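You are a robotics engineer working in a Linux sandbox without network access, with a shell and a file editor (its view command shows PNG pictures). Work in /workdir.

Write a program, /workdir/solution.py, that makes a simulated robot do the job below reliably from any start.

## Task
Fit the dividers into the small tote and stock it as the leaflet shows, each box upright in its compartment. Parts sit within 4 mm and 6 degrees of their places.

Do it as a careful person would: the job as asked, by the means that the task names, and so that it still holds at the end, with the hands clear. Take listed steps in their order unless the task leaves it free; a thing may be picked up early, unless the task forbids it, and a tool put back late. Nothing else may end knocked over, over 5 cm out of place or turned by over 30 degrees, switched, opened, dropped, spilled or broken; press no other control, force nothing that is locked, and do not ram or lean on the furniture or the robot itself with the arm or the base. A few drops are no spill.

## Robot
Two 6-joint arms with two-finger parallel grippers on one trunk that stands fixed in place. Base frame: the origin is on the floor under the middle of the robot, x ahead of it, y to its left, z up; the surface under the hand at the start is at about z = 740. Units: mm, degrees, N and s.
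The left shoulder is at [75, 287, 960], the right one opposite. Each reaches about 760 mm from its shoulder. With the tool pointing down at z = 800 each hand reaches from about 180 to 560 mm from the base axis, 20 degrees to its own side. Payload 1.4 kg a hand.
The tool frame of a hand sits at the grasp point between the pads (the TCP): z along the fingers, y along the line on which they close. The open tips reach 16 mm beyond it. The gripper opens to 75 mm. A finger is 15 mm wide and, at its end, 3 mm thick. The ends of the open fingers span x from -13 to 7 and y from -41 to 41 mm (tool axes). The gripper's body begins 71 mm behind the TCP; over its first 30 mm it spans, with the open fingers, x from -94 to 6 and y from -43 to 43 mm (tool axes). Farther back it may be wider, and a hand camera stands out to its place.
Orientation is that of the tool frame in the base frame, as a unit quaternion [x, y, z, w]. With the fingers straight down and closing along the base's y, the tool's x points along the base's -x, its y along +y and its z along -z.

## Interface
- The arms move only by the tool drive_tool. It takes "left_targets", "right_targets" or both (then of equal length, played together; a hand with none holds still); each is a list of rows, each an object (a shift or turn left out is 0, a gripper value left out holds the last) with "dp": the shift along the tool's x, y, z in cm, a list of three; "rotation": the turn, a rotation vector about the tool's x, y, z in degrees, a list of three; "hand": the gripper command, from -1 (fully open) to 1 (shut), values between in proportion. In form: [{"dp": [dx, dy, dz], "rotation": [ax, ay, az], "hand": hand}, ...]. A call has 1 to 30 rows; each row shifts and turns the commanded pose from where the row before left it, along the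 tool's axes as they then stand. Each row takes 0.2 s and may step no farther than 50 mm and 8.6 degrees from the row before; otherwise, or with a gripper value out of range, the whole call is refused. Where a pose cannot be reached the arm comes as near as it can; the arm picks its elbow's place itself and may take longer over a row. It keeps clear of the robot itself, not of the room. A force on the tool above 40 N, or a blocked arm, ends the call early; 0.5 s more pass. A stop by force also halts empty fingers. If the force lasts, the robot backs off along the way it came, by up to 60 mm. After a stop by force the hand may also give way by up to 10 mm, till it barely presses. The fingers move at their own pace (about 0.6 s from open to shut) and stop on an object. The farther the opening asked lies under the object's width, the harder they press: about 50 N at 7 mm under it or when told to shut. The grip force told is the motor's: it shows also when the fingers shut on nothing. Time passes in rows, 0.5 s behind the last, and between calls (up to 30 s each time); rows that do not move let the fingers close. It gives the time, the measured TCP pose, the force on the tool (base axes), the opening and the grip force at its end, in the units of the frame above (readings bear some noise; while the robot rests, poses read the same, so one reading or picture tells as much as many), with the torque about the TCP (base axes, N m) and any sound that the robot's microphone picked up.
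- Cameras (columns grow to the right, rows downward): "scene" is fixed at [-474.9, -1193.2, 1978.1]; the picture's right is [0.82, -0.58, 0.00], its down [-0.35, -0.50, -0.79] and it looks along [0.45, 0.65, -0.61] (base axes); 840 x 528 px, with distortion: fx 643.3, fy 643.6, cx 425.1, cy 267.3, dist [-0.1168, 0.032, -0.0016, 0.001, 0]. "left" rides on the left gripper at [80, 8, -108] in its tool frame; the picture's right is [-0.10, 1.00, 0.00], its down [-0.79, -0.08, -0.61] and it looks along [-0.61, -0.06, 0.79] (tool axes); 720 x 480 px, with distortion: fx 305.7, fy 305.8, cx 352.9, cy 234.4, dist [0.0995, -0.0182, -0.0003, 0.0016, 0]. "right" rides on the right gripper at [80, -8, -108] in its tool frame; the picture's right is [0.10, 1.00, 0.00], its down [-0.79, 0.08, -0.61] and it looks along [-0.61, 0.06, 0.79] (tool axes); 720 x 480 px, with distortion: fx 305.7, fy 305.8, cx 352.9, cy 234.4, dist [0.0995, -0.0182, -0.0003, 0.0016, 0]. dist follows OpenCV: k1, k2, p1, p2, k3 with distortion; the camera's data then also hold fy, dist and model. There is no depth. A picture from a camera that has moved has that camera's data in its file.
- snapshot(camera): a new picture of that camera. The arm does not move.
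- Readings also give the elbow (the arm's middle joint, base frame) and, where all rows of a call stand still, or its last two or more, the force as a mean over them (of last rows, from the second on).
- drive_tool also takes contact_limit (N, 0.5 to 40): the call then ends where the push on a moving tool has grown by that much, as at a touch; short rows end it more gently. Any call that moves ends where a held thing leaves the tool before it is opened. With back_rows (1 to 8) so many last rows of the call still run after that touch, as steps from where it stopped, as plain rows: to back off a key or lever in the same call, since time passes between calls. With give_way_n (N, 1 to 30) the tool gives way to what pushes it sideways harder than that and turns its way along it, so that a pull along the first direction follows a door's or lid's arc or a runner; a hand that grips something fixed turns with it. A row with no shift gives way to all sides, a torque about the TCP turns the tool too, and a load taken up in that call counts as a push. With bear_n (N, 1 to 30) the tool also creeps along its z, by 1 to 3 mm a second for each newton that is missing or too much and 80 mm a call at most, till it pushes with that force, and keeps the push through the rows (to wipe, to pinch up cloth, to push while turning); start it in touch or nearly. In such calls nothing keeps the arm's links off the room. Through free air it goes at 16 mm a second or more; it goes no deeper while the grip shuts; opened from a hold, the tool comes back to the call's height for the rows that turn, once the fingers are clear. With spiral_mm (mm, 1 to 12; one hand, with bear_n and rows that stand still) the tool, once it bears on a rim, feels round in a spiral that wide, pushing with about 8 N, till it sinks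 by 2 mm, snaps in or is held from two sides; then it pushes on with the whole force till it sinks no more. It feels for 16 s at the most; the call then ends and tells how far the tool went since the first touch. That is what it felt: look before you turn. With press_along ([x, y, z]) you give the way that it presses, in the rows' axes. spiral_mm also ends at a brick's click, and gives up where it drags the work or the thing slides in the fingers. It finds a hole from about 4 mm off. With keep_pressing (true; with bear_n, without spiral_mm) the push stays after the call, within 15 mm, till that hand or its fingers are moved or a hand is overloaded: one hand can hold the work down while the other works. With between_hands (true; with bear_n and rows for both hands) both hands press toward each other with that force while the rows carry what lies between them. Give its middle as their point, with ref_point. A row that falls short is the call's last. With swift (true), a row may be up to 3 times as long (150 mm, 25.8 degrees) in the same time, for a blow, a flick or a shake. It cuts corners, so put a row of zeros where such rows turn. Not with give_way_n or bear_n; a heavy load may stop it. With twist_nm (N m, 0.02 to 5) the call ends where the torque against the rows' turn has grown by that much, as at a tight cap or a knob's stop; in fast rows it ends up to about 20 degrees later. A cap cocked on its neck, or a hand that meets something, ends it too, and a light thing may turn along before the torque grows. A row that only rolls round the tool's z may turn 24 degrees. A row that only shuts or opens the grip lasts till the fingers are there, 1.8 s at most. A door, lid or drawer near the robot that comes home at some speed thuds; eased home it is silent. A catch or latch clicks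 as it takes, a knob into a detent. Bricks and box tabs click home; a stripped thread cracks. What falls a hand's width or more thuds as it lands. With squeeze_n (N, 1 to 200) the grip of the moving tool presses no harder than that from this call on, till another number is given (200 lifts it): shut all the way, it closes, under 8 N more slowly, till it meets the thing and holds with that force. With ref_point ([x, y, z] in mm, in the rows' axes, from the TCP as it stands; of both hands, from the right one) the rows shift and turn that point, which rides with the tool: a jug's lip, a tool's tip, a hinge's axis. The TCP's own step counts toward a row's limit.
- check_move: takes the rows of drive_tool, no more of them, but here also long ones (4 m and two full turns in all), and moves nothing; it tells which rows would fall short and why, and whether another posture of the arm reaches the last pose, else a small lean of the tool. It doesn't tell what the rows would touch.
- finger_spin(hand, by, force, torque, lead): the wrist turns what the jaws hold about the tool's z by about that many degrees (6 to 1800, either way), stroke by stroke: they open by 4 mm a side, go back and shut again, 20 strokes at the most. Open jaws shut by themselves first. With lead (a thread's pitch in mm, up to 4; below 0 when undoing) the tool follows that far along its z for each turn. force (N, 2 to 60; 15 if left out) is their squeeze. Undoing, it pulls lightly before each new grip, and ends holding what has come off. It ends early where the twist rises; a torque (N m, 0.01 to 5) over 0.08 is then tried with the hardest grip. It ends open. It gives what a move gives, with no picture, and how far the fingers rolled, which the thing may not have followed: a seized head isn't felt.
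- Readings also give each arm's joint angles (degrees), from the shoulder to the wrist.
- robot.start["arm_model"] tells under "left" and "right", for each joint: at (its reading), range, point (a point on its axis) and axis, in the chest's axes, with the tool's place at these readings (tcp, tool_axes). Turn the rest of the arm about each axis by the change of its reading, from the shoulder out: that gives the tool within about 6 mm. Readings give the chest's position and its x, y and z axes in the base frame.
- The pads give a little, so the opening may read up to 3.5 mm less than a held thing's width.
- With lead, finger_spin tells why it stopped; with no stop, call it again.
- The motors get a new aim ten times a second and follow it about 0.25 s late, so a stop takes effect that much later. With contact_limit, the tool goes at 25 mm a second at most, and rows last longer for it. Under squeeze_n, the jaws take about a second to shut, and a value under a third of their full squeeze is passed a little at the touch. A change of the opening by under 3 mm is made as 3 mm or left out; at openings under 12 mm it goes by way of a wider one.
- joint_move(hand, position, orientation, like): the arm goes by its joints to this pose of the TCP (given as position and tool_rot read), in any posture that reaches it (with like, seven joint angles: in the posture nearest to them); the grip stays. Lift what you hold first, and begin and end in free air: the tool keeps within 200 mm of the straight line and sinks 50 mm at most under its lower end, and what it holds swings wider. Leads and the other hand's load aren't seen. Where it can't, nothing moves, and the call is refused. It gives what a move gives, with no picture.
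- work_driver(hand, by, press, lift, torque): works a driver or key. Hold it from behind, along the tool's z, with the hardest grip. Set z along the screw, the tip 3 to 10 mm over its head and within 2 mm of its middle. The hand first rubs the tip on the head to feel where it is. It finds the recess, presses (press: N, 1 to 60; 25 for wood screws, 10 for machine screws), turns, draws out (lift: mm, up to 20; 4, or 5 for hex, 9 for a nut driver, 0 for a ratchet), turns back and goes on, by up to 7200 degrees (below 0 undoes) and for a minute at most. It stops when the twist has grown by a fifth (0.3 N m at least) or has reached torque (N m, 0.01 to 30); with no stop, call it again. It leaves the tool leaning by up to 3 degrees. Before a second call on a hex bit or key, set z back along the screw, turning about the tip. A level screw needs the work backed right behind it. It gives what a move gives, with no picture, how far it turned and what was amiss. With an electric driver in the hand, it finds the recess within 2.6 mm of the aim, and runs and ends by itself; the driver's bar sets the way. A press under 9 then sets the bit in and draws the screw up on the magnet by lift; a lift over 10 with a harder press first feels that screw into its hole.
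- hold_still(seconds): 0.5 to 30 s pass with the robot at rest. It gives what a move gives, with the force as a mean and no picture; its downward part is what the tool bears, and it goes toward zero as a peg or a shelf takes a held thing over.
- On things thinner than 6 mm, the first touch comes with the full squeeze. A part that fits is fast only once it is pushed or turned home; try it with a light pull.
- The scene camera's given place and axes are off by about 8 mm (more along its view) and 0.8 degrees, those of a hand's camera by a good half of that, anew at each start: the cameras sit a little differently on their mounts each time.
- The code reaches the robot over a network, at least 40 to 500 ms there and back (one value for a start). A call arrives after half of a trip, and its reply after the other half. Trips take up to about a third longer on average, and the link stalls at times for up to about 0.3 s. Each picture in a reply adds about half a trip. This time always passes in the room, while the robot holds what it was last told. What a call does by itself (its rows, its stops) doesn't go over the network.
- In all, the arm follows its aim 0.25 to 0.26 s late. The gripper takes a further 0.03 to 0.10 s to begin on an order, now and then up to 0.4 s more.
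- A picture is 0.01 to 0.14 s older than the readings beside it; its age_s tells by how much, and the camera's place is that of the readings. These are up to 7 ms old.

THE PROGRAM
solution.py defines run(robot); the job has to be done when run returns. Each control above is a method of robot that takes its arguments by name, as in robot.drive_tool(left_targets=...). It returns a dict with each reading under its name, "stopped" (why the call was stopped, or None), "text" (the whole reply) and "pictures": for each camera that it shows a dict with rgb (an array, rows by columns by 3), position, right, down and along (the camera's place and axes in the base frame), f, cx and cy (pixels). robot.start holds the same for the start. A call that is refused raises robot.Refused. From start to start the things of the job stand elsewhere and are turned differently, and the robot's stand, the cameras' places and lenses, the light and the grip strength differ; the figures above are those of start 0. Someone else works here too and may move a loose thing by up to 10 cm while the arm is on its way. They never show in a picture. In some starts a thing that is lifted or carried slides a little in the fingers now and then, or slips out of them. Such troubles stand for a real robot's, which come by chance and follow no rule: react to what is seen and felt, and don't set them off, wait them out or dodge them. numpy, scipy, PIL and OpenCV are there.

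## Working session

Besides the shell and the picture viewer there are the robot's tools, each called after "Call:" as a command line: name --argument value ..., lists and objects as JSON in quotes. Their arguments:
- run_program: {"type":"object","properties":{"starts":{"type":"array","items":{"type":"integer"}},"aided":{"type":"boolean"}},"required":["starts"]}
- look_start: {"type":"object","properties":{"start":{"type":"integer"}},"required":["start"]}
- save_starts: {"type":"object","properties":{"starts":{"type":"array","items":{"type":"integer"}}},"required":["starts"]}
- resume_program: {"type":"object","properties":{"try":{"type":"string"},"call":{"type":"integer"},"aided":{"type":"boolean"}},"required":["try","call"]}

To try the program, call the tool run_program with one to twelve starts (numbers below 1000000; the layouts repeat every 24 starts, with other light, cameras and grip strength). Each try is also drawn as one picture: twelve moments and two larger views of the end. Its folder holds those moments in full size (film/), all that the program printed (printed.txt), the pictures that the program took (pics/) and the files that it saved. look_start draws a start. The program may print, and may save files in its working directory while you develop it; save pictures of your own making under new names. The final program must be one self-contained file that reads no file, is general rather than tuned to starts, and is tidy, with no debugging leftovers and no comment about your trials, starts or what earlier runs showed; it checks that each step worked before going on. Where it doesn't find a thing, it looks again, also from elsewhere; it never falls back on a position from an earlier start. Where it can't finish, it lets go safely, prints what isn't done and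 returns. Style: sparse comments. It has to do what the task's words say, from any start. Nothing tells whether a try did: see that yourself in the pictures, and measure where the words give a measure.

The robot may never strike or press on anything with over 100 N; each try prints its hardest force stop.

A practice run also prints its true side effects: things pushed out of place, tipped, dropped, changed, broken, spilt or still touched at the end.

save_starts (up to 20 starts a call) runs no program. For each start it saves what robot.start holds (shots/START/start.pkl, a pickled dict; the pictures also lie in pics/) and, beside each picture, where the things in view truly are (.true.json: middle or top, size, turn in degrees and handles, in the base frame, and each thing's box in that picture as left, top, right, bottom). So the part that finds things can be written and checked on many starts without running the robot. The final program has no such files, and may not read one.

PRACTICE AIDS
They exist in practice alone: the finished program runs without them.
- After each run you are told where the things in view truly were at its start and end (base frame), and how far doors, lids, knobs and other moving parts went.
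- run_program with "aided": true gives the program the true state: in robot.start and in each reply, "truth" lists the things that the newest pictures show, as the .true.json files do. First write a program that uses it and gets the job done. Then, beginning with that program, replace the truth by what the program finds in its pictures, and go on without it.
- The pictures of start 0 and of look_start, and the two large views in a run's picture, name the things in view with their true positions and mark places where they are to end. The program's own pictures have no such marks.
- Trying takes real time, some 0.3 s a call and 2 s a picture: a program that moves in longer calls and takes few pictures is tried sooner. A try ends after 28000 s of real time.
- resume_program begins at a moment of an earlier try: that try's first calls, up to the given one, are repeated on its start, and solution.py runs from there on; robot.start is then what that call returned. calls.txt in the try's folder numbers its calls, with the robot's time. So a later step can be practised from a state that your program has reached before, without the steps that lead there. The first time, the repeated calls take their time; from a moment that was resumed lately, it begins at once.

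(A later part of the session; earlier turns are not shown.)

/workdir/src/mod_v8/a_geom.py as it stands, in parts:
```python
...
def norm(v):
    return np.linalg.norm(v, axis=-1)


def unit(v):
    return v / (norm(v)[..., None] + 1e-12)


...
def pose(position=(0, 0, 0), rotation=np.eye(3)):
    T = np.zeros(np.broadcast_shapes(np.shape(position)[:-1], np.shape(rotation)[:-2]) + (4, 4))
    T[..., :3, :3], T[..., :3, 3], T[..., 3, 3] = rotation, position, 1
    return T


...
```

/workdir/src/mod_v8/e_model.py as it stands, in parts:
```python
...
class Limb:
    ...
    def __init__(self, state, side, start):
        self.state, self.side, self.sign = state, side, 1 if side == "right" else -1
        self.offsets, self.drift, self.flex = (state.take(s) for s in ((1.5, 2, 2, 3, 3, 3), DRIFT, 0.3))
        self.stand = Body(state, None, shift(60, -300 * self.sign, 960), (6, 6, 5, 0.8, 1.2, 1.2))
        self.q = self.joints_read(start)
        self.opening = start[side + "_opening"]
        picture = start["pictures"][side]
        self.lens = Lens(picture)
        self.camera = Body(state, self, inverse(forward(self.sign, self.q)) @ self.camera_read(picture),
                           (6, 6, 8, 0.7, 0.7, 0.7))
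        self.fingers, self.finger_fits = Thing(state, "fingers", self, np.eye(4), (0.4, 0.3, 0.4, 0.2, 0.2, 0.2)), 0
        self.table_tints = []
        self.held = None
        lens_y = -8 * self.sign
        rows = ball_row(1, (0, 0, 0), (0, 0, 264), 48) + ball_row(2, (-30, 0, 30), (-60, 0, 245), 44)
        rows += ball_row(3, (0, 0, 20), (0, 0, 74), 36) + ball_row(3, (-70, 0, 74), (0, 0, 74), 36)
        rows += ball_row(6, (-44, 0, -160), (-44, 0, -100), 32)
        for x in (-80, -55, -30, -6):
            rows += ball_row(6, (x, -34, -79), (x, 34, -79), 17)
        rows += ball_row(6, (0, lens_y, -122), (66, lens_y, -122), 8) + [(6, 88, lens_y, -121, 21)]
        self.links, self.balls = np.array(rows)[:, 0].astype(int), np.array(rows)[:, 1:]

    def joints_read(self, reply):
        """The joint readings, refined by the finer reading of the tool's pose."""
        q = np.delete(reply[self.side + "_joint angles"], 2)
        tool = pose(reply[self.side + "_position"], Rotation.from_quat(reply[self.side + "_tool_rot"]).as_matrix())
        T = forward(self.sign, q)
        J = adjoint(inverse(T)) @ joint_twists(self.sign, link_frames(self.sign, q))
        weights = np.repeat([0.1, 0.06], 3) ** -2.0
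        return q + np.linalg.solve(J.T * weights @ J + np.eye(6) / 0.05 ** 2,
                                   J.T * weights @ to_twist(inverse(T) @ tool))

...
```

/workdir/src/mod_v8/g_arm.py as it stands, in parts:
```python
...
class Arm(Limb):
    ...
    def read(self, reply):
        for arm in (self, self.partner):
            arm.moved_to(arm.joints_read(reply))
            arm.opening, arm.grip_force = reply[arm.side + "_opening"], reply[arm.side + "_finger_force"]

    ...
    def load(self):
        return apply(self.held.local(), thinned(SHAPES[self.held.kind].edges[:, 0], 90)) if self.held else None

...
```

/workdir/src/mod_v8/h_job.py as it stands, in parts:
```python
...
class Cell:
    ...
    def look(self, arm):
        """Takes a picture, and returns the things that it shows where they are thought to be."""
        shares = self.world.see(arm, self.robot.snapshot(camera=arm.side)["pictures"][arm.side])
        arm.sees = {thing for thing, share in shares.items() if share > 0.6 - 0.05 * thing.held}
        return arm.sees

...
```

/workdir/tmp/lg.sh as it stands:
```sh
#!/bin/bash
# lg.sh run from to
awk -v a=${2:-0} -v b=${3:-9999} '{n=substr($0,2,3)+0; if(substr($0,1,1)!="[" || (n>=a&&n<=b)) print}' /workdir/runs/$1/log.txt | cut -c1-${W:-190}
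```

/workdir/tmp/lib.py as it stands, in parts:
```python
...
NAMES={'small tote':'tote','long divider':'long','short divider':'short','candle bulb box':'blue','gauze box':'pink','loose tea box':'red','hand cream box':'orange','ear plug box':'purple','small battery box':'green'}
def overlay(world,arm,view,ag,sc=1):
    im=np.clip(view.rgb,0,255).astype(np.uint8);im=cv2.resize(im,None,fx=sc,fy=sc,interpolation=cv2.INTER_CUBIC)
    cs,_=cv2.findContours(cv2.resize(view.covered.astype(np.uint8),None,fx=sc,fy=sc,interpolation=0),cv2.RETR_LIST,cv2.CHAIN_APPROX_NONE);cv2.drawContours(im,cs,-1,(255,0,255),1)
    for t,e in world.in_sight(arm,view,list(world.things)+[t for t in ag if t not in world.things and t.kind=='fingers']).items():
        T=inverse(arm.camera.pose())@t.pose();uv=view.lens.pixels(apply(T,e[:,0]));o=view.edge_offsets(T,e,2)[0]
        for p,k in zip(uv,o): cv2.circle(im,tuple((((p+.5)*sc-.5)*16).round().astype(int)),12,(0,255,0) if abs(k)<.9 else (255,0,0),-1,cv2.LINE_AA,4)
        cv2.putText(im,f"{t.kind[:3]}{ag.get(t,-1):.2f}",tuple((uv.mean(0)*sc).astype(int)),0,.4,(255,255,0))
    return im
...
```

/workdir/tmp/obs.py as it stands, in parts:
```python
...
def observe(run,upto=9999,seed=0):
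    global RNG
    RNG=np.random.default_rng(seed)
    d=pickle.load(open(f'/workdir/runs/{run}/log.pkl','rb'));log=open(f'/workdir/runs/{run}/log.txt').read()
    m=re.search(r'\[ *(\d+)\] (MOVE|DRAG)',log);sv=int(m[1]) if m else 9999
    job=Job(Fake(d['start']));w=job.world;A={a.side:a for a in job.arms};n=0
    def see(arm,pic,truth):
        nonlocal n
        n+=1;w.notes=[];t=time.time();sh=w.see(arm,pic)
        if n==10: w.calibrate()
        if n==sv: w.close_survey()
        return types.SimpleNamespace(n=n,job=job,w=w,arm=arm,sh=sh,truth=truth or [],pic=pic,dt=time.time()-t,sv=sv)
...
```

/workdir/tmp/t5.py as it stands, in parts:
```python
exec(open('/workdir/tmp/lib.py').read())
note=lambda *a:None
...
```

```bash
cd /workdir; W=200 tmp/lg.sh 021_start134 222 262; for s in 130 133 134 137 140 143; do grep -E "\] (down|SET) " runs/021_start$s/log.txt | paste - - | sed 's/  */ /g' | cut -c1-140; done
```

```text
[222]   see l 0.7 red0.99 sho0.67 tot0.79 blu0.71 lea1.00
[222] SET [-0.57 -0.36  0.    0.    0.    0.32]
[222] MOVE orange right 8.01 [  0.     0.    37.99   0.   150.     0.  ] [ 394.82 -349.23  784.      0.      0.    -86.71] [486.06  16.77 787.97] False
[223]   see r 0.6 pur0.91 gre0.83 pur0.65 ora0.74 gre0.80 ora0.99
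[224]   see r 0.7 pur0.81 gre0.87 pur0.76 ora0.79 gre0.83 ora0.85
[224]         review orange 0.62 0.44 68 0.79 0.7 [-1.7 -0.1  0.   0.   0.   7.5] True True
[225]   see r 0.3 pur0.81 gre0.90 pur0.78 ora0.79 gre0.80 ora0.93
[225] steer 0.56 [ 1.15 -1.    0.37  0.13  0.04 -0.37]
[225] grip 51.3
[226]   see r 0.4 pur0.88 gre0.95 ora0.70 ora*0.96
[226] hold 51.3 [ -1.41  -0.13  37.22   0.05 149.67   0.18] False
[227]   see r 0.7 sho0.88 sho0.96 blu0.81 sho1.00 tot0.84 lon0.90 red0.82 pin0.86 ora*1.00 lea0.99
[227] hold 51.3 [ -1.33  -0.08  37.44   0.16 149.7    0.18] False
[228]   see r 0.6 sho0.93 sho0.94 blu0.82 sho0.92 tot0.86 lon0.80 lon0.94 red0.77 pin0.88 ora*0.98 lea0.99
[228] steer 0.57 [ 1.34 -0.47  1.19  0.13  0.43 -0.01]
[229]   see r 0.6 sho1.00 sho0.97 blu0.75 tot0.89 lon0.77 lon0.97 red1.00 pin0.90 ora*0.98 lea1.00
[229] steer 0.33 [ 0.49 -0.74 -0.28  0.04  0.1  -0.04]
[230]   see r 1.7 sho1.00 sho1.00 blu0.70 tot0.88 lon0.98 lon0.74 blu0.80 pin0.88 ora*0.93 lea1.00
[230]         review tote 0.88 0.22 317 0.88 0.28 [-0.1 -0.   0.   0.   0.  -0. ] False False
[230]         review tote 0.88 0.22 317 0.88 0.28 [-0.1 -0.   0.   0.   0.  -0. ] False False
[230] steer 0.87 [ 0.99  0.53 -0.32 -0.11 -0.29 -0.12]
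[230] down [-0.87  0.5   3.28  0.06 -0.29  0.15]
[231]   see r 1.4 sho0.97 sho0.92 blu0.62 sho0.83 tot0.83 lon0.77 lon0.93 blu0.85 red0.94 pin0.90 ora0.94 lea0.98
[231]         review blue 0.62 0.29 60 0.62 0.29 [-0.  0. -0.  0. -0.  0.] False False
[231]         review blue 0.85 0.12 48 0.85 0.12 [-0. -0. -0. -0. -0.  0.] False False
[231] SET [-3.01  0.62 -0.67 -0.02 -0.08 -0.03]
[232]   see l 0.9 red0.71 sho0.98 sho0.50 blu0.71 tot0.80 lon0.98 lon0.94 blu0.71 red0.85 pin0.85 ora0.87 lea1.00
[233]   see r 0.8 sho0.80 sho0.73 blu0.81 sho0.57 tot0.72 lon0.92 lon0.97 blu0.68 pin0.60 ora0.66 lea1.00
[233] CORRECT orange 10.28 [-3.63  0.82 -0.39  0.05  0.03  0.02]
[234]   see l 0.8 sho0.83 sho1.00 gre0.85 blu0.77 sho1.00 tot0.89 lon0.99 lon0.99 ora0.58 gre0.65 blu0.84 red0.91 pin0.90 ora0.91 lea1.00
[234]         review short 0.58 0.0 50 0.83 0.77 [ 0.2 -0.  -0.2 -0.1  0.2  0. ] True True
[235]   see l 0.7 sho0.85 sho1.00 gre0.88 blu0.87 sho1.00 tot0.91 lon1.00 lon0.99 gre0.44 blu0.85 red0.90 pin0.90 ora0.94 lea1.00
[236]   see l 0.9 sho1.00 sho1.00 gre0.68 sho0.95 tot0.91 lon1.00 lon1.00 blu0.70 red0.93 pin0.94 ora0.97 lea1.00
[236] steer 1.51 [ 1.32 -2.71  1.57  0.41  0.11 -0.04]
[237]   see l 0.8 sho1.00 sho1.00 gre0.75 sho1.00 tot0.89 lon0.99 lon0.99 blu0.89 red0.93 pin0.96 ora0.69 lea1.00
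[237]         review blue 0.59 0.3 37 0.89 0.8 [ 0.5 -0.5  0.   0.   0.  -1.2] True True
[237] steer 0.33 [-0.08 -0.6   0.65 -0.13  0.09 -0.23]
[237] grip 51.3
[238]   see l 0.7 sho1.00 sho1.00 sho0.97 tot0.90 lon1.00 lon0.99 blu0.80 red0.86 ora*0.96 lea1.00
[238] steer 2.22 [ 1.66 -1.97  2.73  0.47 -0.75 -0.01]
[239]   see l 0.6 sho1.00 sho1.00 sho0.97 tot0.92 lon1.00 lon1.00 blu0.89 red0.89 ora*0.96 lea1.00
[239] steer 0.71 [ 1.16 -0.25  0.99  0.11 -0.   -0.35]
[239] down [-0.46  0.51  2.08 -0.02  0.26  0.26]
[240]   see l 0.8 sho0.82 sho0.87 gre0.92 blu0.83 sho1.00 tot0.88 lon0.96 lon1.00 gre0.78 blu0.65 red0.91 pin0.88 ora0.91 lea1.00
[240]         review blue 0.65 0.42 71 0.79 0.52 [0.4 0.  0.  0.  0.  0.6] False False
[240] SET [-4.6  -0.77 -0.51  0.03 -0.11  0.48]
[241]   see l 0.8 red0.95 sho0.82 sho0.97 blu0.75 sho0.94 tot0.79 lon0.93 lon0.97 blu0.71 red0.84 pin0.93 ora0.97 lea1.00
[242]   see r 1.0 sho0.80 sho0.78 blu0.81 tot0.79 lon0.91 lon0.95 blu0.78 pin0.81 ora0.79 lea1.00
[242] CORRECT orange 10.38 [-0.66  4.87 -0.46  0.08 -0.05  0.38]
[243]   see l 0.7 sho0.82 sho0.98 gre0.96 blu0.84 sho1.00 tot0.91 lon1.00 lon1.00 ora0.85 gre0.79 blu0.82 red0.92 pin0.94 ora0.94 lea1.00
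[244]   see l 0.6 sho0.84 sho1.00 gre1.00 blu0.73 sho1.00 tot0.92 lon0.98 lon1.00 gre0.62 blu0.81 red0.94 pin0.94 ora0.98 lea1.00
[245]   see l 1.3 sho1.00 sho1.00 sho0.97 tot0.89 lon1.00 lon1.00 blu0.70 red0.80 pin0.90 ora0.77 lea1.00
[245] steer 1.04 [-0.64 -1.86  1.57  0.24  0.04  0.07]
[246]   see l 0.6 sho1.00 sho1.00 sho0.97 tot0.90 lon1.00 lon0.99 blu0.67 red0.90 pin0.93 ora0.77 lea1.00
[246] steer 0.56 [ 0.71 -1.01  0.49  0.04  0.16  0.06]
[246] grip 51.3
[247]   see l 0.7 sho1.00 sho1.00 tot0.88 lon1.00 lon1.00 blu0.80 red0.86 ora*0.88 lea1.00 sho1.00
[247]         review blue 0.56 0.33 45 0.8 0.72 [ 0.2 -0.2  0.   0.   0.  -1.3] True True
[247] steer 2.57 [ 0.94 -2.29  1.41  0.31 -0.   -0.33]
[248]   see l 0.6 sho1.00 sho0.94 tot0.88 lon1.00 lon1.00 blu0.74 red0.83 ora*0.92 lea1.00
[248] steer 1.78 [ 0.18 -1.53  0.35  0.31  0.31 -0.23]
[249]   see l 0.8 sho1.00 sho0.94 tot0.86 lon1.00 lon1.00 blu0.83 red0.92 ora*0.88 lea1.00
[249]         review blue 0.72 0.35 47 0.83 0.63 [-0.2 -0.2  0.   0.   0.  -0.4] True True
[249]         review orange 0.58 0.38 26 0.88 0.88 [ 0.2 -0.  -0.9 -0.  -0.2 -0. ] True True
[249] steer 1.16 [ 0.38 -1.04  1.6   0.27 -0.18 -0.02]
[250]   see l 0.6 sho1.00 sho0.97 tot0.91 lon1.00 lon1.00 blu0.83 red0.91 ora*0.92 lea1.00
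[250] steer 1.55 [ 0.56 -1.33 -0.59  0.27  0.18 -0.  ]
[250] down [-1.55  0.78  3.74  0.17  0.25 -0.13]
[251]   see l 1.2 sho0.83 sho1.00 gre0.85 blu0.86 sho1.00 tot0.91 lon0.99 lon1.00 gre0.60 blu0.74 red0.91 pin0.94 ora0.98 lea1.00
[251] SET [-3.94 -1.04 -0.36  0.05 -0.08  0.36]
[252]   see l 0.6 red0.84 sho0.86 sho0.93 blu0.73 sho0.86 tot0.80 lon0.94 lon0.97 blu0.74 red0.82 pin0.90 ora0.98
[253]   see r 1.0 sho0.89 sho0.78 blu0.41 sho0.69 tot0.75 lon0.96 lon0.88 blu0.75 ora0.94
[253]         review blue 0.41 0.17 34 0.41 0.17 [-0. -0. -0.  0. -0.  0.] False False
[253] CORRECT orange 7.59 [-1.23  3.86 -0.52 -0.1  -0.03  0.27]
[254]   see l 0.6 sho0.83 sho0.98 gre0.96 blu0.81 sho1.00 tot0.91 lon0.99 lon1.00 ora1.00 gre0.61 blu0.83 red0.94 pin0.94 ora0.98 lea1.00
[255]   see l 0.7 sho0.86 sho0.97 gre0.88 blu0.92 sho1.00 tot0.91 lon0.99 lon1.00 gre0.25 blu0.80 red0.94 pin0.90 ora0.96 lea1.00
[256]   see l 0.6 sho1.00 sho1.00 sho1.00 tot0.91 lon1.00 lon0.99 gre0.17 blu0.87 red0.84 pin0.93 ora0.84 lea1.00
[256] steer 0.28 [-0.49 -0.5  -0.07  0.21 -0.05  0.14]
[256] grip 51.3
[257]   see l 0.8 sho1.00 sho1.00 sho1.00 tot0.89 lon0.98 lon0.99 blu0.75 red0.92 ora*1.00 lea1.00
[257] steer 1.43 [ 1.14 -1.32  2.65  0.09 -0.77 -0.28]
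[258]   see l 0.6 sho1.00 sho0.97 tot0.89 lon0.99 lon1.00 blu0.76 red0.89 ora*0.93 lea1.00
[258] steer 0.64 [-0.93  0.11 -0.2  -0.09 -0.09 -0.12]
[258] down [ 0.19 -0.76  4.13 -0.09 -0.03  0.14]
[259]   see l 0.6 sho0.85 sho1.00 gre0.86 blu0.85 sho1.00 tot0.93 lon1.00 lon1.00 gre0.67 blu0.84 red0.88 pin0.91 ora0.96 lea1.00
[259] SET [-2.56  0.35 -0.31  0.   -0.08  0.16]
[259] MOVE purple right 4.07 [  0.     0.    37.15   0.   160.     0.  ] [ 281.87 -401.67  783.     -0.01   -0.     21.69] [491.78 -57.6  787.04] False
[260]   see r 1.2 sho0.55 pur0.99 gre0.86 tot0.84 lon0.69 lon0.60 ora0.74 red0.86 ora0.86 lea1.00
[260]         review orange 0.57 0.33 89 0.74 0.56 [-0.1 -1.1  0.   0.   0.  -4.8] True True
[261]   see r 0.5 pur0.97 gre0.84 tot0.88 lon0.85 lon0.75 ora0.82 red0.77 lea1.00
[262]   see r 0.5 pur1.00 gre0.86 tot1.00 lon1.00 ora0.76 lea1.00
[262] steer 0.56 [ 1.68  0.57  0.27 -0.19  0.23  0.03]
[262] grip 50.5
[176] down [ 0.62 0.06 4.69 0.06 -0.38 0.08]	[177] SET [ 0.66 -1.17 -0.71 -0.02 -0.1 0.25]
[185] down [ 0.26 0.08 3.3 -0.13 -0.04 -0.18]	[186] SET [-0.54 0.13 -0.37 -0.02 0.02 -0.26]
[196] down [-0.2 -0.41 3.39 0.02 -0.03 -0.01]	[197] SET [-1.01 -0.44 -0.54 -0.02 -0.14 0. ]
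[206] down [ 0.64 0.73 4.02 -0.02 -0.12 0.07]	[207] SET [-0.61 0.95 -0.51 0.01 -0.02 0.36]
[227] down [-0.03 1.17 4.36 0.11 -0.11 -0.05]	[228] SET [ 2.77 0.02 -0.65 -0.03 -0.1 0.06]
[237] down [-0.39 0.14 4.94 -0.01 0.01 -0.09]	[238] SET [-0.53 0.23 -0.45 0.01 -0.02 0.02]
[247] down [ 0.61 0.38 4.44 -0.02 -0.32 -0.15]	[248] SET [ 0.66 0.64 -0.44 0.01 0. 0.16]
[256] down [-0.08 0.62 4.05 -0.11 -0.09 -0.09]	[257] SET [-0.58 0.56 0. 0. 0. 0.2 ]
[265] down [-0.86 0.82 3.37 -0.18 -0.61 0.09]	[266] SET [-2.08 0.65 -0.3 -0.02 -0.07 0.04]
[276] down [ 0.37 0.58 5.01 -0.14 -0.24 0.02]	[277] SET [-0.6 0.49 -0.26 0.01 0.03 0.21]
[285] down [ 0.14 -0.61 4.79 -0.01 -0.04 0.1 ]	[286] SET [-0.48 -0.51 -0.27 -0.01 0.03 0.09]
[296] down [ 0.11 0.94 4.94 0.03 -0.19 -0.07]	[297] SET [-0.64 0.97 -0.33 -0. 0.04 0. ]
[213] down [-0.81 -0.41 2.36 -0.13 0.22 -0.01]	[214] SET [-0.94 -0.4 -0.51 -0.02 0.06 0.05]
[223] down [ 0.53 0.66 3.76 0.07 -0.07 0.03]	[224] SET [ 0.34 0.49 -0.71 -0.04 -0.12 -0.23]
[232] down [ 0.82 0.28 2.72 0.01 0.05 -0.05]	[233] SET [ 0.77 0.12 -0.39 0. -0.1 -0.17]
[262] down [ 0.31 -0.47 3.37 -0.07 -0.18 0.1 ]	[263] SET [1.94 1.93 0. 0. 0. 7.06]
[276] down [ 0.45 0.24 5.99 0.04 -0.32 0.06]	[277] SET [ 1.23 0.61 -0.32 -0.09 -0.08 -0.18]
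[285] down [-0.72 0. 3.88 -0.17 -0.04 0.11]	[286] SET [-0.48 0.24 -0.44 0. -0.32 0.37]
[296] down [-0.39 0.78 3.46 -0.02 -0.08 0.13]	[297] SET [ 0.28 0.65 -0.47 -0.02 -0.27 0.16]
[306] down [-0. -0.22 5.21 0.02 -0.01 -0.04]	[307] SET [ 1.68 -0.12 -0.42 -0.02 -0.1 -0.15]
[315] down [-0.92 0.36 4.25 0.03 -0.07 -0.07]	[316] SET [-1.1 0.49 -0.19 -0.01 -0.18 0.07]
[326] down [-0.33 -0.31 2.55 0.07 0.14 -0.03]	[327] SET [-1.23 -0.4 -0.36 -0.02 0.01 -0.25]
[341] down [ 0.07 -0.14 3.95 0. -0.18 0.12]	[342] SET [-0.31 -0.02 -0.1 0.01 0.03 0.21]
[353] down [ 2.49 -0.38 6.84 0.1 -0.72 0.01]	[354] SET [-4.76 -0.13 -0.39 -0.01 -0.04 0.14]
[368] down [-0.36 -0.42 3.88 0.05 0.12 0.1 ]	[369] SET [-0.91 0.13 0. 0. 0. 0.3 ]
[378] down [ 0.24 -1.13 3.36 0. -0.07 -0.16]	[379] SET [-0.4 -1.02 -0.38 -0.02 0.04 -0.17]
[155] down [-0.57 0.41 2.39 -0. 0.21 0.11]	[156] SET [-1. -0.77 0. 0. 0. -0.14]
[167] down [-0.44 -1.17 2.45 0.07 0.04 -0.31]	[168] SET [-1.35 -0.98 -0.82 -0.05 -0.22 -0.37]
[179] down [-1.14 -0.72 4.72 0.02 0.02 -0.03]	[180] SET [-1.84 -0.7 -0.49 -0.03 0.04 0.06]
[193] down [-0.66 -0.45 2.15 0.19 0.25 -0.21]	[194] SET [-3.25 -0.05 -0.77 0.05 0.02 0.46]
[201] down [ 0.52 0.18 3.72 -0.07 -0.04 -0.1 ]	[202] SET [-1.06 0.48 -0.74 0.08 0.02 0.32]
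[212] down [-0.82 -0.61 2.96 -0.02 0.13 -0.07]	[213] SET [-1.59 -0.33 -0.68 -0.05 -0.06 0.37]
[221] down [-0.33 -0.51 3.22 -0.04 0.08 -0.11]	[222] SET [-0.57 -0.36 0. 0. 0. 0.32]
[230] down [-0.87 0.5 3.28 0.06 -0.29 0.15]	[231] SET [-3.01 0.62 -0.67 -0.02 -0.08 -0.03]
[239] down [-0.46 0.51 2.08 -0.02 0.26 0.26]	[240] SET [-4.6 -0.77 -0.51 0.03 -0.11 0.48]
[250] down [-1.55 0.78 3.74 0.17 0.25 -0.13]	[251] SET [-3.94 -1.04 -0.36 0.05 -0.08 0.36]
[258] down [ 0.19 -0.76 4.13 -0.09 -0.03 0.14]	[259] SET [-2.56 0.35 -0.31 0. -0.08 0.16]
[268] down [ 0.37 0.71 4.14 0.11 -0.26 0.05]	[269] SET [-0.1 0.63 -0.35 -0.01 0. 0.12]
[278] down [-0.17 -0.84 2.68 -0.01 0.11 -0.23]	[279] SET [-0.7 -0.91 -0.09 -0.01 -0.01 -0.19]
[288] down [-0.68 0.53 2.62 0.1 0.23 -0.07]	[289] SET [-1.68 -0.21 0. 0. 0. -0.06]
[298] down [-0.51 0.76 4.19 0.21 -0.03 -0.05]	[299] SET [-1.39 0.78 -0.24 -0.07 -0.3 -0.62]
[307] down [ 0.12 -0.58 4.28 -0.03 -0.18 -0.16]	[308] SET [-0.14 -0.17 0.01 -0.01 -0.01 -0.01]
[317] down [ 0.22 0.08 2.81 -0.02 -0.02 0.06]	[318] SET [-0.51 0.26 -0.1 0. 0.03 0.28]
[327] down [-0.29 0.13 3.56 -0.04 -0.12 0.21]	[328] SET [-0.19 0.25 -0.12 -0. -0.01 0.19]
[335] down [-0.31 -0.12 4.07 -0.02 -0.16 0.04]	[336] SET [-1.23 -1.08 -0.23 -0.03 0.06 0.36]
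[148] down [ 0.8 0.4 2.81 -0. -0. 0.29]	[149] SET [ 0.26 -0.09 -0.76 0.04 -0.07 0.39]
[157] down [-0.26 0.29 4.51 0.09 -0.07 -0.01]	[158] SET [-0.69 0.48 -0.61 -0.06 0.02 -0.29]
[169] down [ 0.62 -1.38 3.68 0.1 0.06 -0.07]	[170] SET [ 0.13 -1.33 -0.68 0.04 -0.1 0.08]
[179] down [-0.93 -0.09 1.71 -0.09 0.14 0.06]	[180] SET [-1.57 -0.14 -0.68 -0.04 -0.22 0.04]
[190] down [-0.1 -0.6 2.84 0.04 0.08 -0.02]	[191] SET [ 0.36 -0.6 -0.67 -0.02 -0.33 -0.04]
[200] down [ 0.18 0.29 3.89 0.1 0.23 -0.09]	[201] SET [-0.82 0.38 -0.51 0.03 -0.18 0.04]
[209] down [-0.64 -0.65 4. -0.02 0. 0.05]	[210] SET [-1.52 -0.65 0.01 0.02 -0.05 -0.15]
[218] down [ 0.29 -0.45 3.78 -0.01 -0.18 0.21]	[219] SET [0.57 0.24 0. 0. 0. 0.34]
[229] down [ 0.22 1.06 3.45 0.44 -0.02 -0. ]	[230] SET [ 0.29 1.24 -0.53 -0.06 -0.26 0.15]
[238] down [-0.41 0.43 3.29 -0.06 -0.06 0.17]	[239] SET [-1.91 0.13 -0.35 -0.03 -0.02 0.04]
[247] down [ 0.13 -0.19 2.29 -0.05 -0.04 -0.19]	[248] SET [-0.8 -0.35 -0.3 -0.01 0.03 -0.31]
[256] down [ 0.17 0.66 3.1 0.18 0.02 -0.11]	[257] SET [-0.57 0.69 -0.32 0.02 -0. -0.2 ]
[147] down [-0.35 -0.23 3.02 0.16 -0.12 -0. ]	[148] SET [-0.79 -0.06 0. 0. 0. -0. ]
[156] down [-0.18 -0.63 4.51 0.05 -0.32 0.21]	[157] SET [-0.52 -0.57 -0.43 -0.06 -0.01 0.15]
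[168] down [-0.18 -1. 2.29 -0.14 0.05 0.11]	[169] SET [ 1.5 -1.24 -0.44 -0.07 -0.13 -0.04]
[181] down [-0.16 1.1 1.86 0.08 -0.08 -0.09]	[182] SET [ 1.22 0.45 -0.17 -0.09 -0.02 -0.34]
[190] down [ 0.28 0.36 3.48 -0.04 -0.11 0.1 ]	[191] SET [-0.01 0.39 -0.51 0.04 0.01 0.03]
[199] down [-0.33 -1.07 3.78 -0.02 0.15 -0.03]	[200] SET [ 0.13 -2.46 0. -0.03 -0.07 0.41]
[208] down [ 0.38 -0.46 2.26 0.12 0.28 -0.22]	[209] SET [-0.31 -0.52 -0.24 -0.03 -0.03 -0.45]
[217] down [-0.42 -1.13 4.58 0.01 -0.13 -0.01]	[218] SET [-1.06 -1.03 -0.37 0.02 0.04 0.11]
[226] down [-0.19 0.06 3.68 -0.03 0.07 -0.04]	[227] SET [-0.51 -0.18 0. 0. 0. 0.27]
[235] down [-0.05 0.65 5.33 0.26 -0.17 0. ]	[236] SET [ 2.81 0.45 -0.44 -0.02 -0.1 0.03]
[244] down [ 0.65 -0.32 4.92 -0.02 -0.11 -0.22]	[245] SET [-0.55 -0.36 -0.37 0. 0.02 -0.32]
[253] down [ 0.19 -0.44 3.2 -0.02 -0.29 -0.05]	[254] SET [-0.63 -0.58 -0.36 -0.02 0.04 0.13]
[262] down [ 0.15 -0.7 3.71 -0.03 -0.19 0.12]	[263] SET [-0.47 -0.58 -0.25 0.02 0.01 0.16]
[149] down [ 0.63 0.24 4.51 -0.06 0.15 0.02]	[150] SET [ 0.8 -0.55 -0.17 -0.09 -0.04 0.01]
[158] down [-0.82 0.46 3.66 -0.05 0.12 0.25]	[159] SET [-0.41 0.57 -0.54 0.03 -0.01 0.17]
[168] down [-0.77 -0.75 2.21 -0.08 0.19 0.02]	[169] SET [ 0.37 -1. -0.22 0.03 -0.08 0.04]
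[177] down [-0.29 -0.23 5.14 0.16 -0.05 0.03]	[178] SET [-0.74 -0.11 -0.44 -0. -0.01 0.09]
[187] down [-0.23 -0.71 4.1 -0.06 0.05 0.06]	[188] SET [-1.38 0.21 -0.39 0.03 -0.1 0.2 ]
[196] down [ 0.33 0.75 3.65 0.1 -0.03 -0.12]	[197] SET [-0.82 0.56 -0.01 0.01 -0.05 -0.63]
[206] down [-0.66 -0.37 3.66 -0.03 0.05 -0.04]	[207] SET [ 0.32 -0.26 -0.41 0. 0.03 0.01]
[216] down [ 0.11 -0.25 2.91 -0.18 0.08 -0.22]	[217] SET [ 0.04 -0.18 0. 0. 0. -0.22]
[225] down [-0.95 -0.05 3.84 -0.05 -0.01 0.26]	[226] SET [-2.24 0.15 -0.38 -0.03 0.03 0.35]
[235] down [ 0.58 0.08 4.01 -0.01 -0.15 0.14]	[236] SET [-0.64 0.09 -0.15 0.02 -0.02 -0.09]
[244] down [-0.68 -1.03 3.46 -0.17 0.22 0.12]	[245] SET [-0.89 -1.11 -0.4 -0.03 -0.1 -0.02]
[254] down [-0.06 -0.61 2.88 -0.1 -0.01 0.08]	[255] SET [-0.94 -0.62 -0.25 -0.02 -0.01 0.05]
```

```bash
cd /workdir; cat > tmp/rel.py <<'E'
"""each release of a box: true shift, arm shift, in the tool's horizontal axes (forward, left)"""
import sys,pickle,re,numpy as np
exec(open('/workdir/tmp/lib.py').read().split('def overlay')[0])
np.set_printoptions(precision=1,suppress=True,linewidth=220,sign=' ',floatmode='fixed')
def P(r,s): return pose(r[s+'_position'],Rotation.from_quat(r[s+'_tool_rot']).as_matrix())
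for run in sys.argv[1:]:
    d=pickle.load(open(f'/workdir/runs/{run}/log.pkl','rb'));log=open(f'/workdir/runs/{run}/log.txt').read()
    down={int(m[0]):np.array(m[1].split(),float) for m in re.findall(r'\[ *(\d+)\] down \[(.*?)\]',log)}
    SET={int(m[0]):np.array(m[1].split(),float) for m in re.findall(r'\[ *(\d+)\] SET \[(.*?)\]',log)}
    C=d['calls'];idx=[None,None,None]+[i for i,c in enumerate(C) if c[0]=='snapshot']
    for n in down:
        if n+1 not in SET: continue
        i,j=idx[n],idx[n+1];s=C[i][1]['camera']
        T0,T1,T2=P(C[i-1][2],s) if C[i-1][0]!='snapshot' else P(C[i-2][2],s),P(C[i+1][2],s),P(C[i+2][2],s)
        y=unit(T0[:3,1]*[1,1,0]);f=np.cross(y,Z);f*=-np.sign(f@T0[:3,0]);B=np.c_[f,np.cross(Z,f),Z]
        def box(r):
            c=[u for u in r.get('truth') or [] if 'box' in u['name']]
            return min(c,key=lambda u:norm(np.array(u['centre'])-T0[:3,3]+[0,0,35]))
        a,b,o=box(C[i][2]),box(C[j][2]),box(C[i+1][2]) if C[i+1][2].get('truth') else None
        if norm(np.subtract(a['centre'],b['centre']))>15: continue
        print(run[-3:],n,s[0],NAMES[a['name']][:3],'pitch %2.0f'%np.degrees(np.arccos(-T0[2,2])),'q3 %3.0f'%C[i+1][2][s+'_joint angles'][3],'tilt',a['tilt'],'| true shift',np.subtract(b['centre'],a['centre'])@B,'at open',np.subtract(o['centre'],a['centre'])@B if o else '','| est rise %.1f'%down[n][2],'est shift %.1f'%norm(SET[n+1][:2]-down[n][:2]),'| arm',(T1-T0)[:3,3]@B,(T2-T1)[:3,3]@B,'open %.0f'%C[i+1][2][s+'_opening'])
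E
python tmp/rel.py 021_start130 021_start133 021_start134 021_start137 021_start140 021_start143
```

```text
130 176 r blu pitch 56 q3  68 tilt 1 | true shift [ 1.1 -0.9 -5.0] at open [ 1.1 -0.9 -5.0] | est rise 4.7 est shift 1.2 | arm [ 0.1  0.2  0.0] [-0.6 -0.3 21.8] open 74
130 185 r red pitch 21 q3  66 tilt 0 | true shift [ 0.0  0.0 -4.0] at open [ 0.0  0.0 -4.0] | est rise 3.3 est shift 0.8 | arm [ 1.2  0.2  1.3] [-1.5 -0.5 22.7] open 75
130 196 r pin pitch 39 q3  76 tilt 0 | true shift [ 1.0  0.1 -4.0] at open [ 1.0  0.1 -4.0] | est rise 3.4 est shift 0.8 | arm [-0.7  0.6  0.4] [-0.0 -1.7 22.3] open 74
130 206 l blu pitch 29 q3  84 tilt 0 | true shift [ 0.0  0.0 -5.0] at open [ 0.0  0.0 -5.0] | est rise 4.0 est shift 1.3 | arm [ 0.0 -0.5  0.2] [-1.8  0.6 21.8] open 74
130 227 r ora pitch 57 q3  73 tilt 2 | true shift [ 3.1 -0.8 -6.0] at open [ 3.1 -0.8 -6.0] | est rise 4.4 est shift 3.0 | arm [ 0.8 -0.9  0.5] [-1.1  0.0 20.8] open 62
130 237 l red pitch 36 q3  74 tilt 0 | true shift [ 0.0  0.0 -5.0] at open [ 0.0  0.0 -5.0] | est rise 4.9 est shift 0.2 | arm [ 0.5  0.7  0.4] [-1.0  0.2 22.1] open 75
130 247 l pur pitch 30 q3  98 tilt 1 | true shift [ 0.0  0.0 -5.0] at open [ 0.0  0.0 -5.0] | est rise 4.4 est shift 0.3 | arm [ 0.0 -0.1  0.1] [-1.6  2.2 25.1] open 74
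130 256 r ora pitch  4 q3 133 tilt 0 | true shift [ 0.0  0.0 -4.0] at open [ 0.0  0.0 -4.0] | est rise 4.0 est shift 0.5 | arm [-0.1  0.3  0.5] [  0.4   0.2  25.3] open 75
130 265 r pur pitch 31 q3  74 tilt 0 | true shift [ 0.0  0.0 -3.0] at open [ 0.0  0.0 -3.0] | est rise 3.4 est shift 1.2 | arm [ 0.1 -0.1 -0.3] [ 0.7 -1.1 22.0] open 74
130 276 l ora pitch  8 q3  96 tilt 0 | true shift [ 0.0  0.0 -6.0] at open [ 0.0  0.0 -6.0] | est rise 5.0 est shift 1.0 | arm [ 0.0 -0.1 -0.1] [-0.8  0.9 23.4] open 75
130 285 r gre pitch  5 q3  86 tilt 0 | true shift [ 0.0  0.0 -6.0] at open [ 0.0  0.0 -6.0] | est rise 4.8 est shift 0.6 | arm [ 0.2  0.2  0.1] [-1.6 -0.7 24.8] open 62
130 296 r pur pitch 12 q3  78 tilt 0 | true shift [ 0.0  0.0  0.0] at open [ 0.0  0.0  0.0] | est rise 4.9 est shift 0.8 | arm [ 0.4  0.1  1.4] [-0.7 -1.3 24.8] open 75
133 213 r red pitch 42 q3  75 tilt 0 | true shift [ 1.0  0.0 -3.0] at open [ 1.0  0.0 -3.0] | est rise 2.4 est shift 0.1 | arm [-0.1 -0.0 -0.2] [-0.1  0.7 19.4] open 75
133 223 r blu pitch 58 q3  72 tilt 1 | true shift [ 1.0  0.0 -4.0] at open [ 1.0  0.0 -4.0] | est rise 3.8 est shift 0.3 | arm [ 0.1 -0.2 -0.1] [-1.3 -1.6 22.4] open 75
133 232 l blu pitch 47 q3  69 tilt 0 | true shift [ 1.0  0.0 -3.0] at open [ 1.0  0.0 -3.0] | est rise 2.7 est shift 0.2 | arm [ 0.1  0.1  0.3] [-0.3  1.0 22.3] open 75
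133 262 r pin pitch 40 q3 124 tilt 1 | true shift [ 0.0  0.0 -3.0] at open [ 0.0  0.0 -3.0] | est rise 3.4 est shift 2.9 | arm [-0.2 -0.8 -0.3] [ 0.6 -1.2 24.0] open 75
133 276 r pin pitch 44 q3  66 tilt 1 | true shift [ 1.0  0.0 -6.0] at open [ 1.0  0.0 -6.0] | est rise 6.0 est shift 0.9 | arm [ 0.7 -0.5  0.5] [-1.6  0.8 20.9] open 75
133 285 r ora pitch 56 q3  70 tilt 1 | true shift [ 1.0  0.0 -4.0] at open [ 1.0  0.0 -4.0] | est rise 3.9 est shift 0.3 | arm [-0.4  0.3  0.3] [-0.1 -1.2 20.8] open 75
133 296 r red pitch 65 q3 123 tilt 1 | true shift [ 1.0  0.0 -4.0] at open [ 1.0  0.0 -4.0] | est rise 3.5 est shift 0.7 | arm [ 0.3 -0.1  0.6] [-1.0  0.7 24.4] open 75
133 306 r pur pitch 41 q3  70 tilt 1 | true shift [ 1.0  0.0 -5.0] at open [ 1.0  0.0 -5.0] | est rise 5.2 est shift 1.7 | arm [ 0.5  0.2  0.3] [-0.1 -2.2 19.4] open 75
133 315 r ora pitch 43 q3  71 tilt 0 | true shift [ 1.0  0.0 -4.0] at open [ 1.0  0.0 -4.0] | est rise 4.2 est shift 0.2 | arm [ 0.6  0.8  0.8] [-0.5 -1.2 20.4] open 75
133 326 r gre pitch 37 q3 100 tilt 0 | true shift [ 0.0  0.0 -3.0] at open [ 0.0  0.0 -3.0] | est rise 2.5 est shift 0.9 | arm [ 0.1  0.6  0.3] [-1.5 -1.3 20.5] open 75
133 341 r gre pitch 14 q3  78 tilt 0 | true shift [ 0.0  0.0 -4.0] at open [ 0.0  0.0 -4.0] | est rise 4.0 est shift 0.4 | arm [ 0.0 -0.2 -0.1] [ 0.1 -0.5 22.9] open 75
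133 353 r pur pitch 20 q3  56 tilt 6 | true shift [-4.0 -0.0 -3.0] at open [-4.0 -0.0 -3.0] | est rise 6.8 est shift 7.3 | arm [-5.3 -1.9 -2.2] [-1.1 -2.6 20.7] open 75
133 368 r pur pitch 25 q3 130 tilt 0 | true shift [-0.4  0.9 -4.0] at open [-0.4  0.9 -4.0] | est rise 3.9 est shift 0.8 | arm [ 0.9  0.4  0.5] [-0.2 -1.2 25.6] open 75
133 378 r pur pitch 23 q3  62 tilt 0 | true shift [-1.0 -0.0 -4.0] at open [-1.0 -0.0 -4.0] | est rise 3.4 est shift 0.6 | arm [ 0.5  0.5  0.9] [-1.1 -1.3 20.0] open 75
134 155 r ora pitch 10 q3 106 tilt 0 | true shift [-1.0  0.1 -3.0] at open [-1.0  0.1 -3.0] | est rise 2.4 est shift 1.3 | arm [ 0.0  0.4  0.1] [-0.2 -0.1 25.2] open 75
134 167 r pin pitch 52 q3 104 tilt 0 | true shift [ 0.0  0.0 -3.0] at open [ 0.0  0.0 -3.0] | est rise 2.5 est shift 0.9 | arm [ 0.1 -0.4 -0.1] [-0.4 -0.6 22.7] open 75
134 179 r red pitch 31 q3  82 tilt 0 | true shift [ 0.0  0.0 -5.0] at open [ 0.0  0.0 -5.0] | est rise 4.7 est shift 0.7 | arm [ 0.0  0.0  0.1] [-1.6 -0.8 24.3] open 75
134 193 l blu pitch 38 q3  67 tilt 0 | true shift [ 0.0  0.0 -4.0] at open [ 0.0  0.0 -4.0] | est rise 2.1 est shift 2.6 | arm [-0.1 -0.2  0.4] [-0.6  2.6 19.6] open 74
134 201 l blu pitch 39 q3  66 tilt 0 | true shift [ 0.0  0.0 -5.0] at open [ 0.0  0.0 -5.0] | est rise 3.7 est shift 1.6 | arm [-0.1 -0.3  0.1] [-1.2  0.6 21.5] open 74
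134 212 r blu pitch 37 q3  75 tilt 0 | true shift [ 0.1  1.0 -4.0] at open [ 0.1  1.0 -4.0] | est rise 3.0 est shift 0.8 | arm [ 0.1  0.3  0.3] [-1.0 -1.5 22.2] open 74
134 221 l red pitch  2 q3 111 tilt 0 | true shift [ 0.0  0.0 -4.0] at open [ 0.0  0.0 -4.0] | est rise 3.2 est shift 0.3 | arm [-0.2 -0.6  0.5] [-1.9 -0.0 24.5] open 75
134 230 r ora pitch 30 q3  71 tilt 0 | true shift [ 0.0  0.0 -4.0] at open [ 0.0  0.0 -4.0] | est rise 3.3 est shift 2.1 | arm [-0.1  0.5  0.2] [-0.5 -1.0 22.0] open 75
134 239 l ora pitch 29 q3  70 tilt 1 | true shift [-2.1 -0.8 -3.0] at open [-2.1 -0.8 -3.0] | est rise 2.1 est shift 4.3 | arm [ 0.7  0.4  2.4] [-1.8  0.3 23.1] open 62
134 250 l ora pitch 29 q3  71 tilt 1 | true shift [-1.0  0.1 -5.0] at open [-1.0  0.1 -5.0] | est rise 3.7 est shift 3.0 | arm [ 1.2 -0.1  0.2] [-0.4  0.1 24.1] open 62
134 258 l ora pitch 29 q3  70 tilt 1 | true shift [-1.0  0.1 -5.0] at open [-1.0  0.1 -5.0] | est rise 4.1 est shift 3.0 | arm [ 0.6 -0.6 -0.3] [-0.9 -1.2 23.1] open 62
134 268 r pur pitch 20 q3  71 tilt 0 | true shift [ 0.0  0.0 -5.0] at open [ 0.0  0.0 -5.0] | est rise 4.1 est shift 0.5 | arm [-0.1  0.0  0.0] [-1.5 -1.2 21.9] open 74
134 278 r red pitch  9 q3  69 tilt 0 | true shift [ 0.0  0.0 -4.0] at open [ 0.0  0.0 -4.0] | est rise 2.7 est shift 0.5 | arm [ 0.1 -0.1  0.1] [-1.4  0.4 24.0] open 75
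134 288 r gre pitch 29 q3 107 tilt 1 | true shift [-0.8  0.6 -3.0] at open [-0.8  0.6 -3.0] | est rise 2.6 est shift 1.2 | arm [ 2.8  1.1  1.2] [-0.3  0.4 23.6] open 75
134 298 r ora pitch 65 q3 123 tilt 1 | true shift [ 0.1  1.0 -4.0] at open [ 0.1  1.0 -4.0] | est rise 4.2 est shift 0.9 | arm [ 2.2  2.1  3.3] [ 1.9 -0.3 23.5] open 75
134 307 r gre pitch  1 q3  82 tilt 0 | true shift [ 1.0 -0.1 -5.0] at open [ 1.0 -0.1 -5.0] | est rise 4.3 est shift 0.5 | arm [-0.4  0.2  0.1] [-1.4  0.3 24.5] open 62
134 317 r gre pitch  2 q3  75 tilt 0 | true shift [ 0.0  0.0  0.0] at open [ 0.0  0.0  0.0] | est rise 2.8 est shift 0.8 | arm [-1.9 -0.6  1.2] [-0.7 -1.0 22.6] open 62
134 327 r pur pitch 10 q3  79 tilt 0 | true shift [ 0.0  0.0 -4.0] at open [ 0.0  0.0 -4.0] | est rise 3.6 est shift 0.2 | arm [ 0.3 -0.4  0.1] [-0.4 -1.0 22.6] open 74
134 335 r red pitch 30 q3  80 tilt 0 | true shift [-1.1 -0.9 -4.0] at open [-1.1 -0.9 -4.0] | est rise 4.1 est shift 1.3 | arm [ 0.5  0.2  0.1] [-1.0  0.4 24.1] open 70
137 148 l blu pitch 44 q3  86 tilt 0 | true shift [ 1.0  0.1 -3.0] at open [ 1.0  0.1 -3.0] | est rise 2.8 est shift 0.7 | arm [-0.1 -1.0  0.8] [-0.5 -0.0 22.9] open 74
137 157 r red pitch 28 q3  71 tilt 1 | true shift [ 0.9  1.1 -5.0] at open [ 0.9  1.1 -5.0] | est rise 4.5 est shift 0.5 | arm [ 0.2 -0.4 -0.1] [-1.6 -1.5 23.2] open 75
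137 169 l blu pitch 44 q3  95 tilt 0 | true shift [ 0.0  0.0 -4.0] at open [ 0.0  0.0 -4.0] | est rise 3.7 est shift 0.5 | arm [ 0.2  0.0  0.3] [-0.6 -0.3 22.6] open 72
137 179 r pin pitch 42 q3  74 tilt 0 | true shift [ 0.0  0.0 -2.0] at open [ 0.0  0.0 -2.0] | est rise 1.7 est shift 0.6 | arm [ 1.2  1.3  1.1] [-1.5 -0.9 21.7] open 70
137 190 r ora pitch 57 q3  60 tilt 1 | true shift [ 1.0  0.1 -3.0] at open [ 1.0  0.1 -3.0] | est rise 2.8 est shift 0.5 | arm [ 0.5  0.0  0.5] [-1.0 -1.5 21.8] open 62
137 200 l red pitch 44 q3  66 tilt 0 | true shift [ 0.1 -1.0 -4.0] at open [ 0.1 -1.0 -4.0] | est rise 3.9 est shift 1.0 | arm [ 1.3 -1.4  1.0] [-0.5  1.8 21.6] open 75
137 209 r pur pitch 42 q3  71 tilt 0 | true shift [ 0.0  0.0 -4.0] at open [ 0.0  0.0 -4.0] | est rise 4.0 est shift 0.9 | arm [ 0.8 -0.5  0.5] [ 0.9 -0.3 22.6] open 74
137 218 r pur pitch  3 q3 127 tilt 0 | true shift [ 0.0  0.0 -4.0] at open [ 0.0  0.0 -4.0] | est rise 3.8 est shift 0.7 | arm [ 0.0 -0.4  0.0] [ 1.2 -1.1 26.1] open 74
137 229 r ora pitch 49 q3  66 tilt 1 | true shift [ 1.0  0.1 -4.0] at open [ 1.0  0.1 -4.0] | est rise 3.5 est shift 0.2 | arm [ 0.4 -0.4  0.6] [-0.4 -2.2 22.7] open 75
137 238 r red pitch 17 q3  80 tilt 0 | true shift [ 0.0  0.0  0.0] at open [ 0.0  0.0  0.0] | est rise 3.3 est shift 1.5 | arm [ 0.5  0.2  0.1] [-1.4 -1.1 23.0] open 75
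137 247 r gre pitch  7 q3  85 tilt 0 | true shift [-1.0 -0.1 -3.0] at open [-1.0 -0.1 -3.0] | est rise 2.3 est shift 0.9 | arm [-0.0  0.3  0.4] [-1.7 -1.4 24.3] open 62
137 256 l pur pitch  9 q3  78 tilt 0 | true shift [ 0.0  0.0 -4.0] at open [ 0.0  0.0 -4.0] | est rise 3.1 est shift 0.7 | arm [ 0.0 -0.1  0.1] [  0.2   0.7  23.6] open 74
140 147 r blu pitch 31 q3 137 tilt 0 | true shift [ 0.0  0.0 -3.0] at open [ 0.0  0.0 -3.0] | est rise 3.0 est shift 0.5 | arm [ 0.0  0.2  0.0] [ 0.4 -0.8 25.6] open 75
140 156 r red pitch 39 q3  76 tilt 0 | true shift [ 0.0  0.0 -5.0] at open [ 0.0  0.0 -5.0] | est rise 4.5 est shift 0.3 | arm [ 0.4 -0.3  0.3] [-0.2  0.3 23.6] open 75
140 168 r pin pitch 47 q3  66 tilt 3 | true shift [ 1.0 -0.0 -2.0] at open [ 1.0 -0.0 -2.0] | est rise 2.3 est shift 1.7 | arm [-0.3  0.2  0.1] [-1.0 -0.9 21.1] open 75
140 181 l blu pitch 20 q3  71 tilt 0 | true shift [ 0.0  0.0 -3.0] at open [ 0.0  0.0 -3.0] | est rise 1.9 est shift 1.5 | arm [-0.2  0.2  0.0] [ 0.7 -0.3 23.7] open 75
140 190 l blu pitch 21 q3  81 tilt 0 | true shift [ 0.0  0.0 -4.0] at open [ 0.0  0.0 -4.0] | est rise 3.5 est shift 0.3 | arm [-0.1 -1.1  0.3] [-1.1  1.3 23.5] open 75
140 199 l ora pitch 37 q3  96 tilt 0 | true shift [ 0.0  0.0 -4.0] at open [ 0.0  0.0 -4.0] | est rise 3.8 est shift 1.5 | arm [ 0.3  0.1  0.2] [ 0.4 -1.7 24.3] open 62
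140 208 l red pitch 31 q3  77 tilt 0 | true shift [ 0.0  0.0 -3.0] at open [ 0.0  0.0 -3.0] | est rise 2.3 est shift 0.7 | arm [ 0.5  0.1  0.2] [-0.8  1.2 23.3] open 75
140 217 l pur pitch 10 q3  81 tilt 0 | true shift [ 0.0  0.0 -5.0] at open [ 0.0  0.0 -5.0] | est rise 4.6 est shift 0.6 | arm [-0.0 -0.3  0.0] [-0.8  0.4 25.6] open 75
140 226 r ora pitch  3 q3 132 tilt 0 | true shift [ 0.0  0.0 -4.0] at open [ 0.0  0.0 -4.0] | est rise 3.7 est shift 0.4 | arm [-0.2  0.1  0.1] [  0.7   0.2  25.6] open 75
140 235 r pur pitch 47 q3  74 tilt 4 | true shift [ 2.0 -0.0 -2.0] at open [ 2.0 -0.0 -2.0] | est rise 5.3 est shift 2.9 | arm [ 0.5 -0.4 -0.2] [-0.5 -1.6 20.9] open 75
140 244 l pur pitch 18 q3  96 tilt 0 | true shift [ 0.0  0.0  0.0] at open [ 0.0  0.0  0.0] | est rise 4.9 est shift 1.2 | arm [-0.0 -0.1  0.1] [-1.1  0.9 22.5] open 75
140 253 r gre pitch 12 q3  79 tilt 0 | true shift [ 0.0  0.0 -4.0] at open [ 0.0  0.0 -4.0] | est rise 3.2 est shift 0.8 | arm [ 0.2 -0.3 -0.1] [-1.4 -1.6 22.7] open 62
140 262 l ora pitch  0 q3  98 tilt 0 | true shift [ 0.0  0.0 -5.0] at open [ 0.0  0.0 -5.0] | est rise 3.7 est shift 0.6 | arm [-0.1 -0.1 -0.1] [-1.4  0.9 26.2] open 62
143 149 l blu pitch 17 q3  98 tilt 0 | true shift [ 1.0 -0.1 -6.0] at open [ 1.0 -0.1 -6.0] | est rise 4.5 est shift 0.8 | arm [ 0.2 -0.1  0.2] [-0.7 -0.7 24.1] open 74
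143 158 r blu pitch 31 q3  66 tilt 0 | true shift [ 1.0 -0.1 -4.0] at open [ 1.0 -0.1 -4.0] | est rise 3.7 est shift 0.4 | arm [ 0.9  0.6  2.0] [-1.3 -0.7 21.3] open 75
143 168 r red pitch  3 q3  77 tilt 0 | true shift [ 1.0 -0.1 -4.0] at open [ 1.0 -0.1 -4.0] | est rise 2.2 est shift 1.2 | arm [ 0.5 -0.0  0.0] [ 0.5 -0.9 22.9] open 75
143 177 r pin pitch 20 q3  71 tilt 0 | true shift [ 0.1  1.0 -6.0] at open [ 0.1  1.0 -6.0] | est rise 5.1 est shift 0.5 | arm [ 0.2  0.2  0.2] [-1.8 -1.0 23.1] open 75
143 187 r ora pitch 41 q3  75 tilt 0 | true shift [ 0.0  0.0 -5.0] at open [ 0.0  0.0 -5.0] | est rise 4.1 est shift 1.5 | arm [ 0.4 -0.2  0.4] [-0.5  1.9 21.3] open 62
143 196 l red pitch 38 q3  70 tilt 0 | true shift [ 0.0  0.0 -4.0] at open [ 0.0  0.0 -4.0] | est rise 3.6 est shift 1.2 | arm [-0.1 -0.2 -0.1] [-0.5  1.7 24.4] open 75
143 206 r pur pitch 21 q3  75 tilt 1 | true shift [ 1.0 -0.1 -4.0] at open [ 1.0 -0.1 -4.0] | est rise 3.7 est shift 1.0 | arm [ 0.2 -0.0  0.2] [-0.9 -1.6 23.5] open 75
143 216 r ora pitch 21 q3 129 tilt 0 | true shift [ 0.0  0.0 -4.0] at open [ 0.0  0.0 -4.0] | est rise 2.9 est shift 0.1 | arm [-1.0 -0.8  1.1] [-0.8 -0.2 25.8] open 75
143 225 r gre pitch 20 q3 120 tilt 0 | true shift [ 0.1  1.0 -5.0] at open [ 0.1  1.0 -5.0] | est rise 3.8 est shift 1.3 | arm [ 2.7  0.9  1.3] [-1.6 -0.5 25.0] open 62
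143 235 l ora pitch 10 q3 116 tilt 0 | true shift [ 0.0  0.0 -5.0] at open [ 0.0  0.0 -5.0] | est rise 4.0 est shift 1.2 | arm [ 0.0  0.0  0.1] [  0.1   0.4  25.4] open 75
143 244 r pur pitch 30 q3 100 tilt 0 | true shift [ 0.0  0.0 -4.0] at open [ 0.0  0.0 -4.0] | est rise 3.5 est shift 0.2 | arm [ 0.8 -0.2  0.1] [-0.3  0.0 24.0] open 75
143 254 r pur pitch  4 q3  87 tilt 0 | true shift [ 0.0  0.0  0.0] at open [ 0.0  0.0  0.0] | est rise 2.9 est shift 0.9 | arm [-1.0  0.3  1.0] [-0.9 -0.5 22.8] open 75
```

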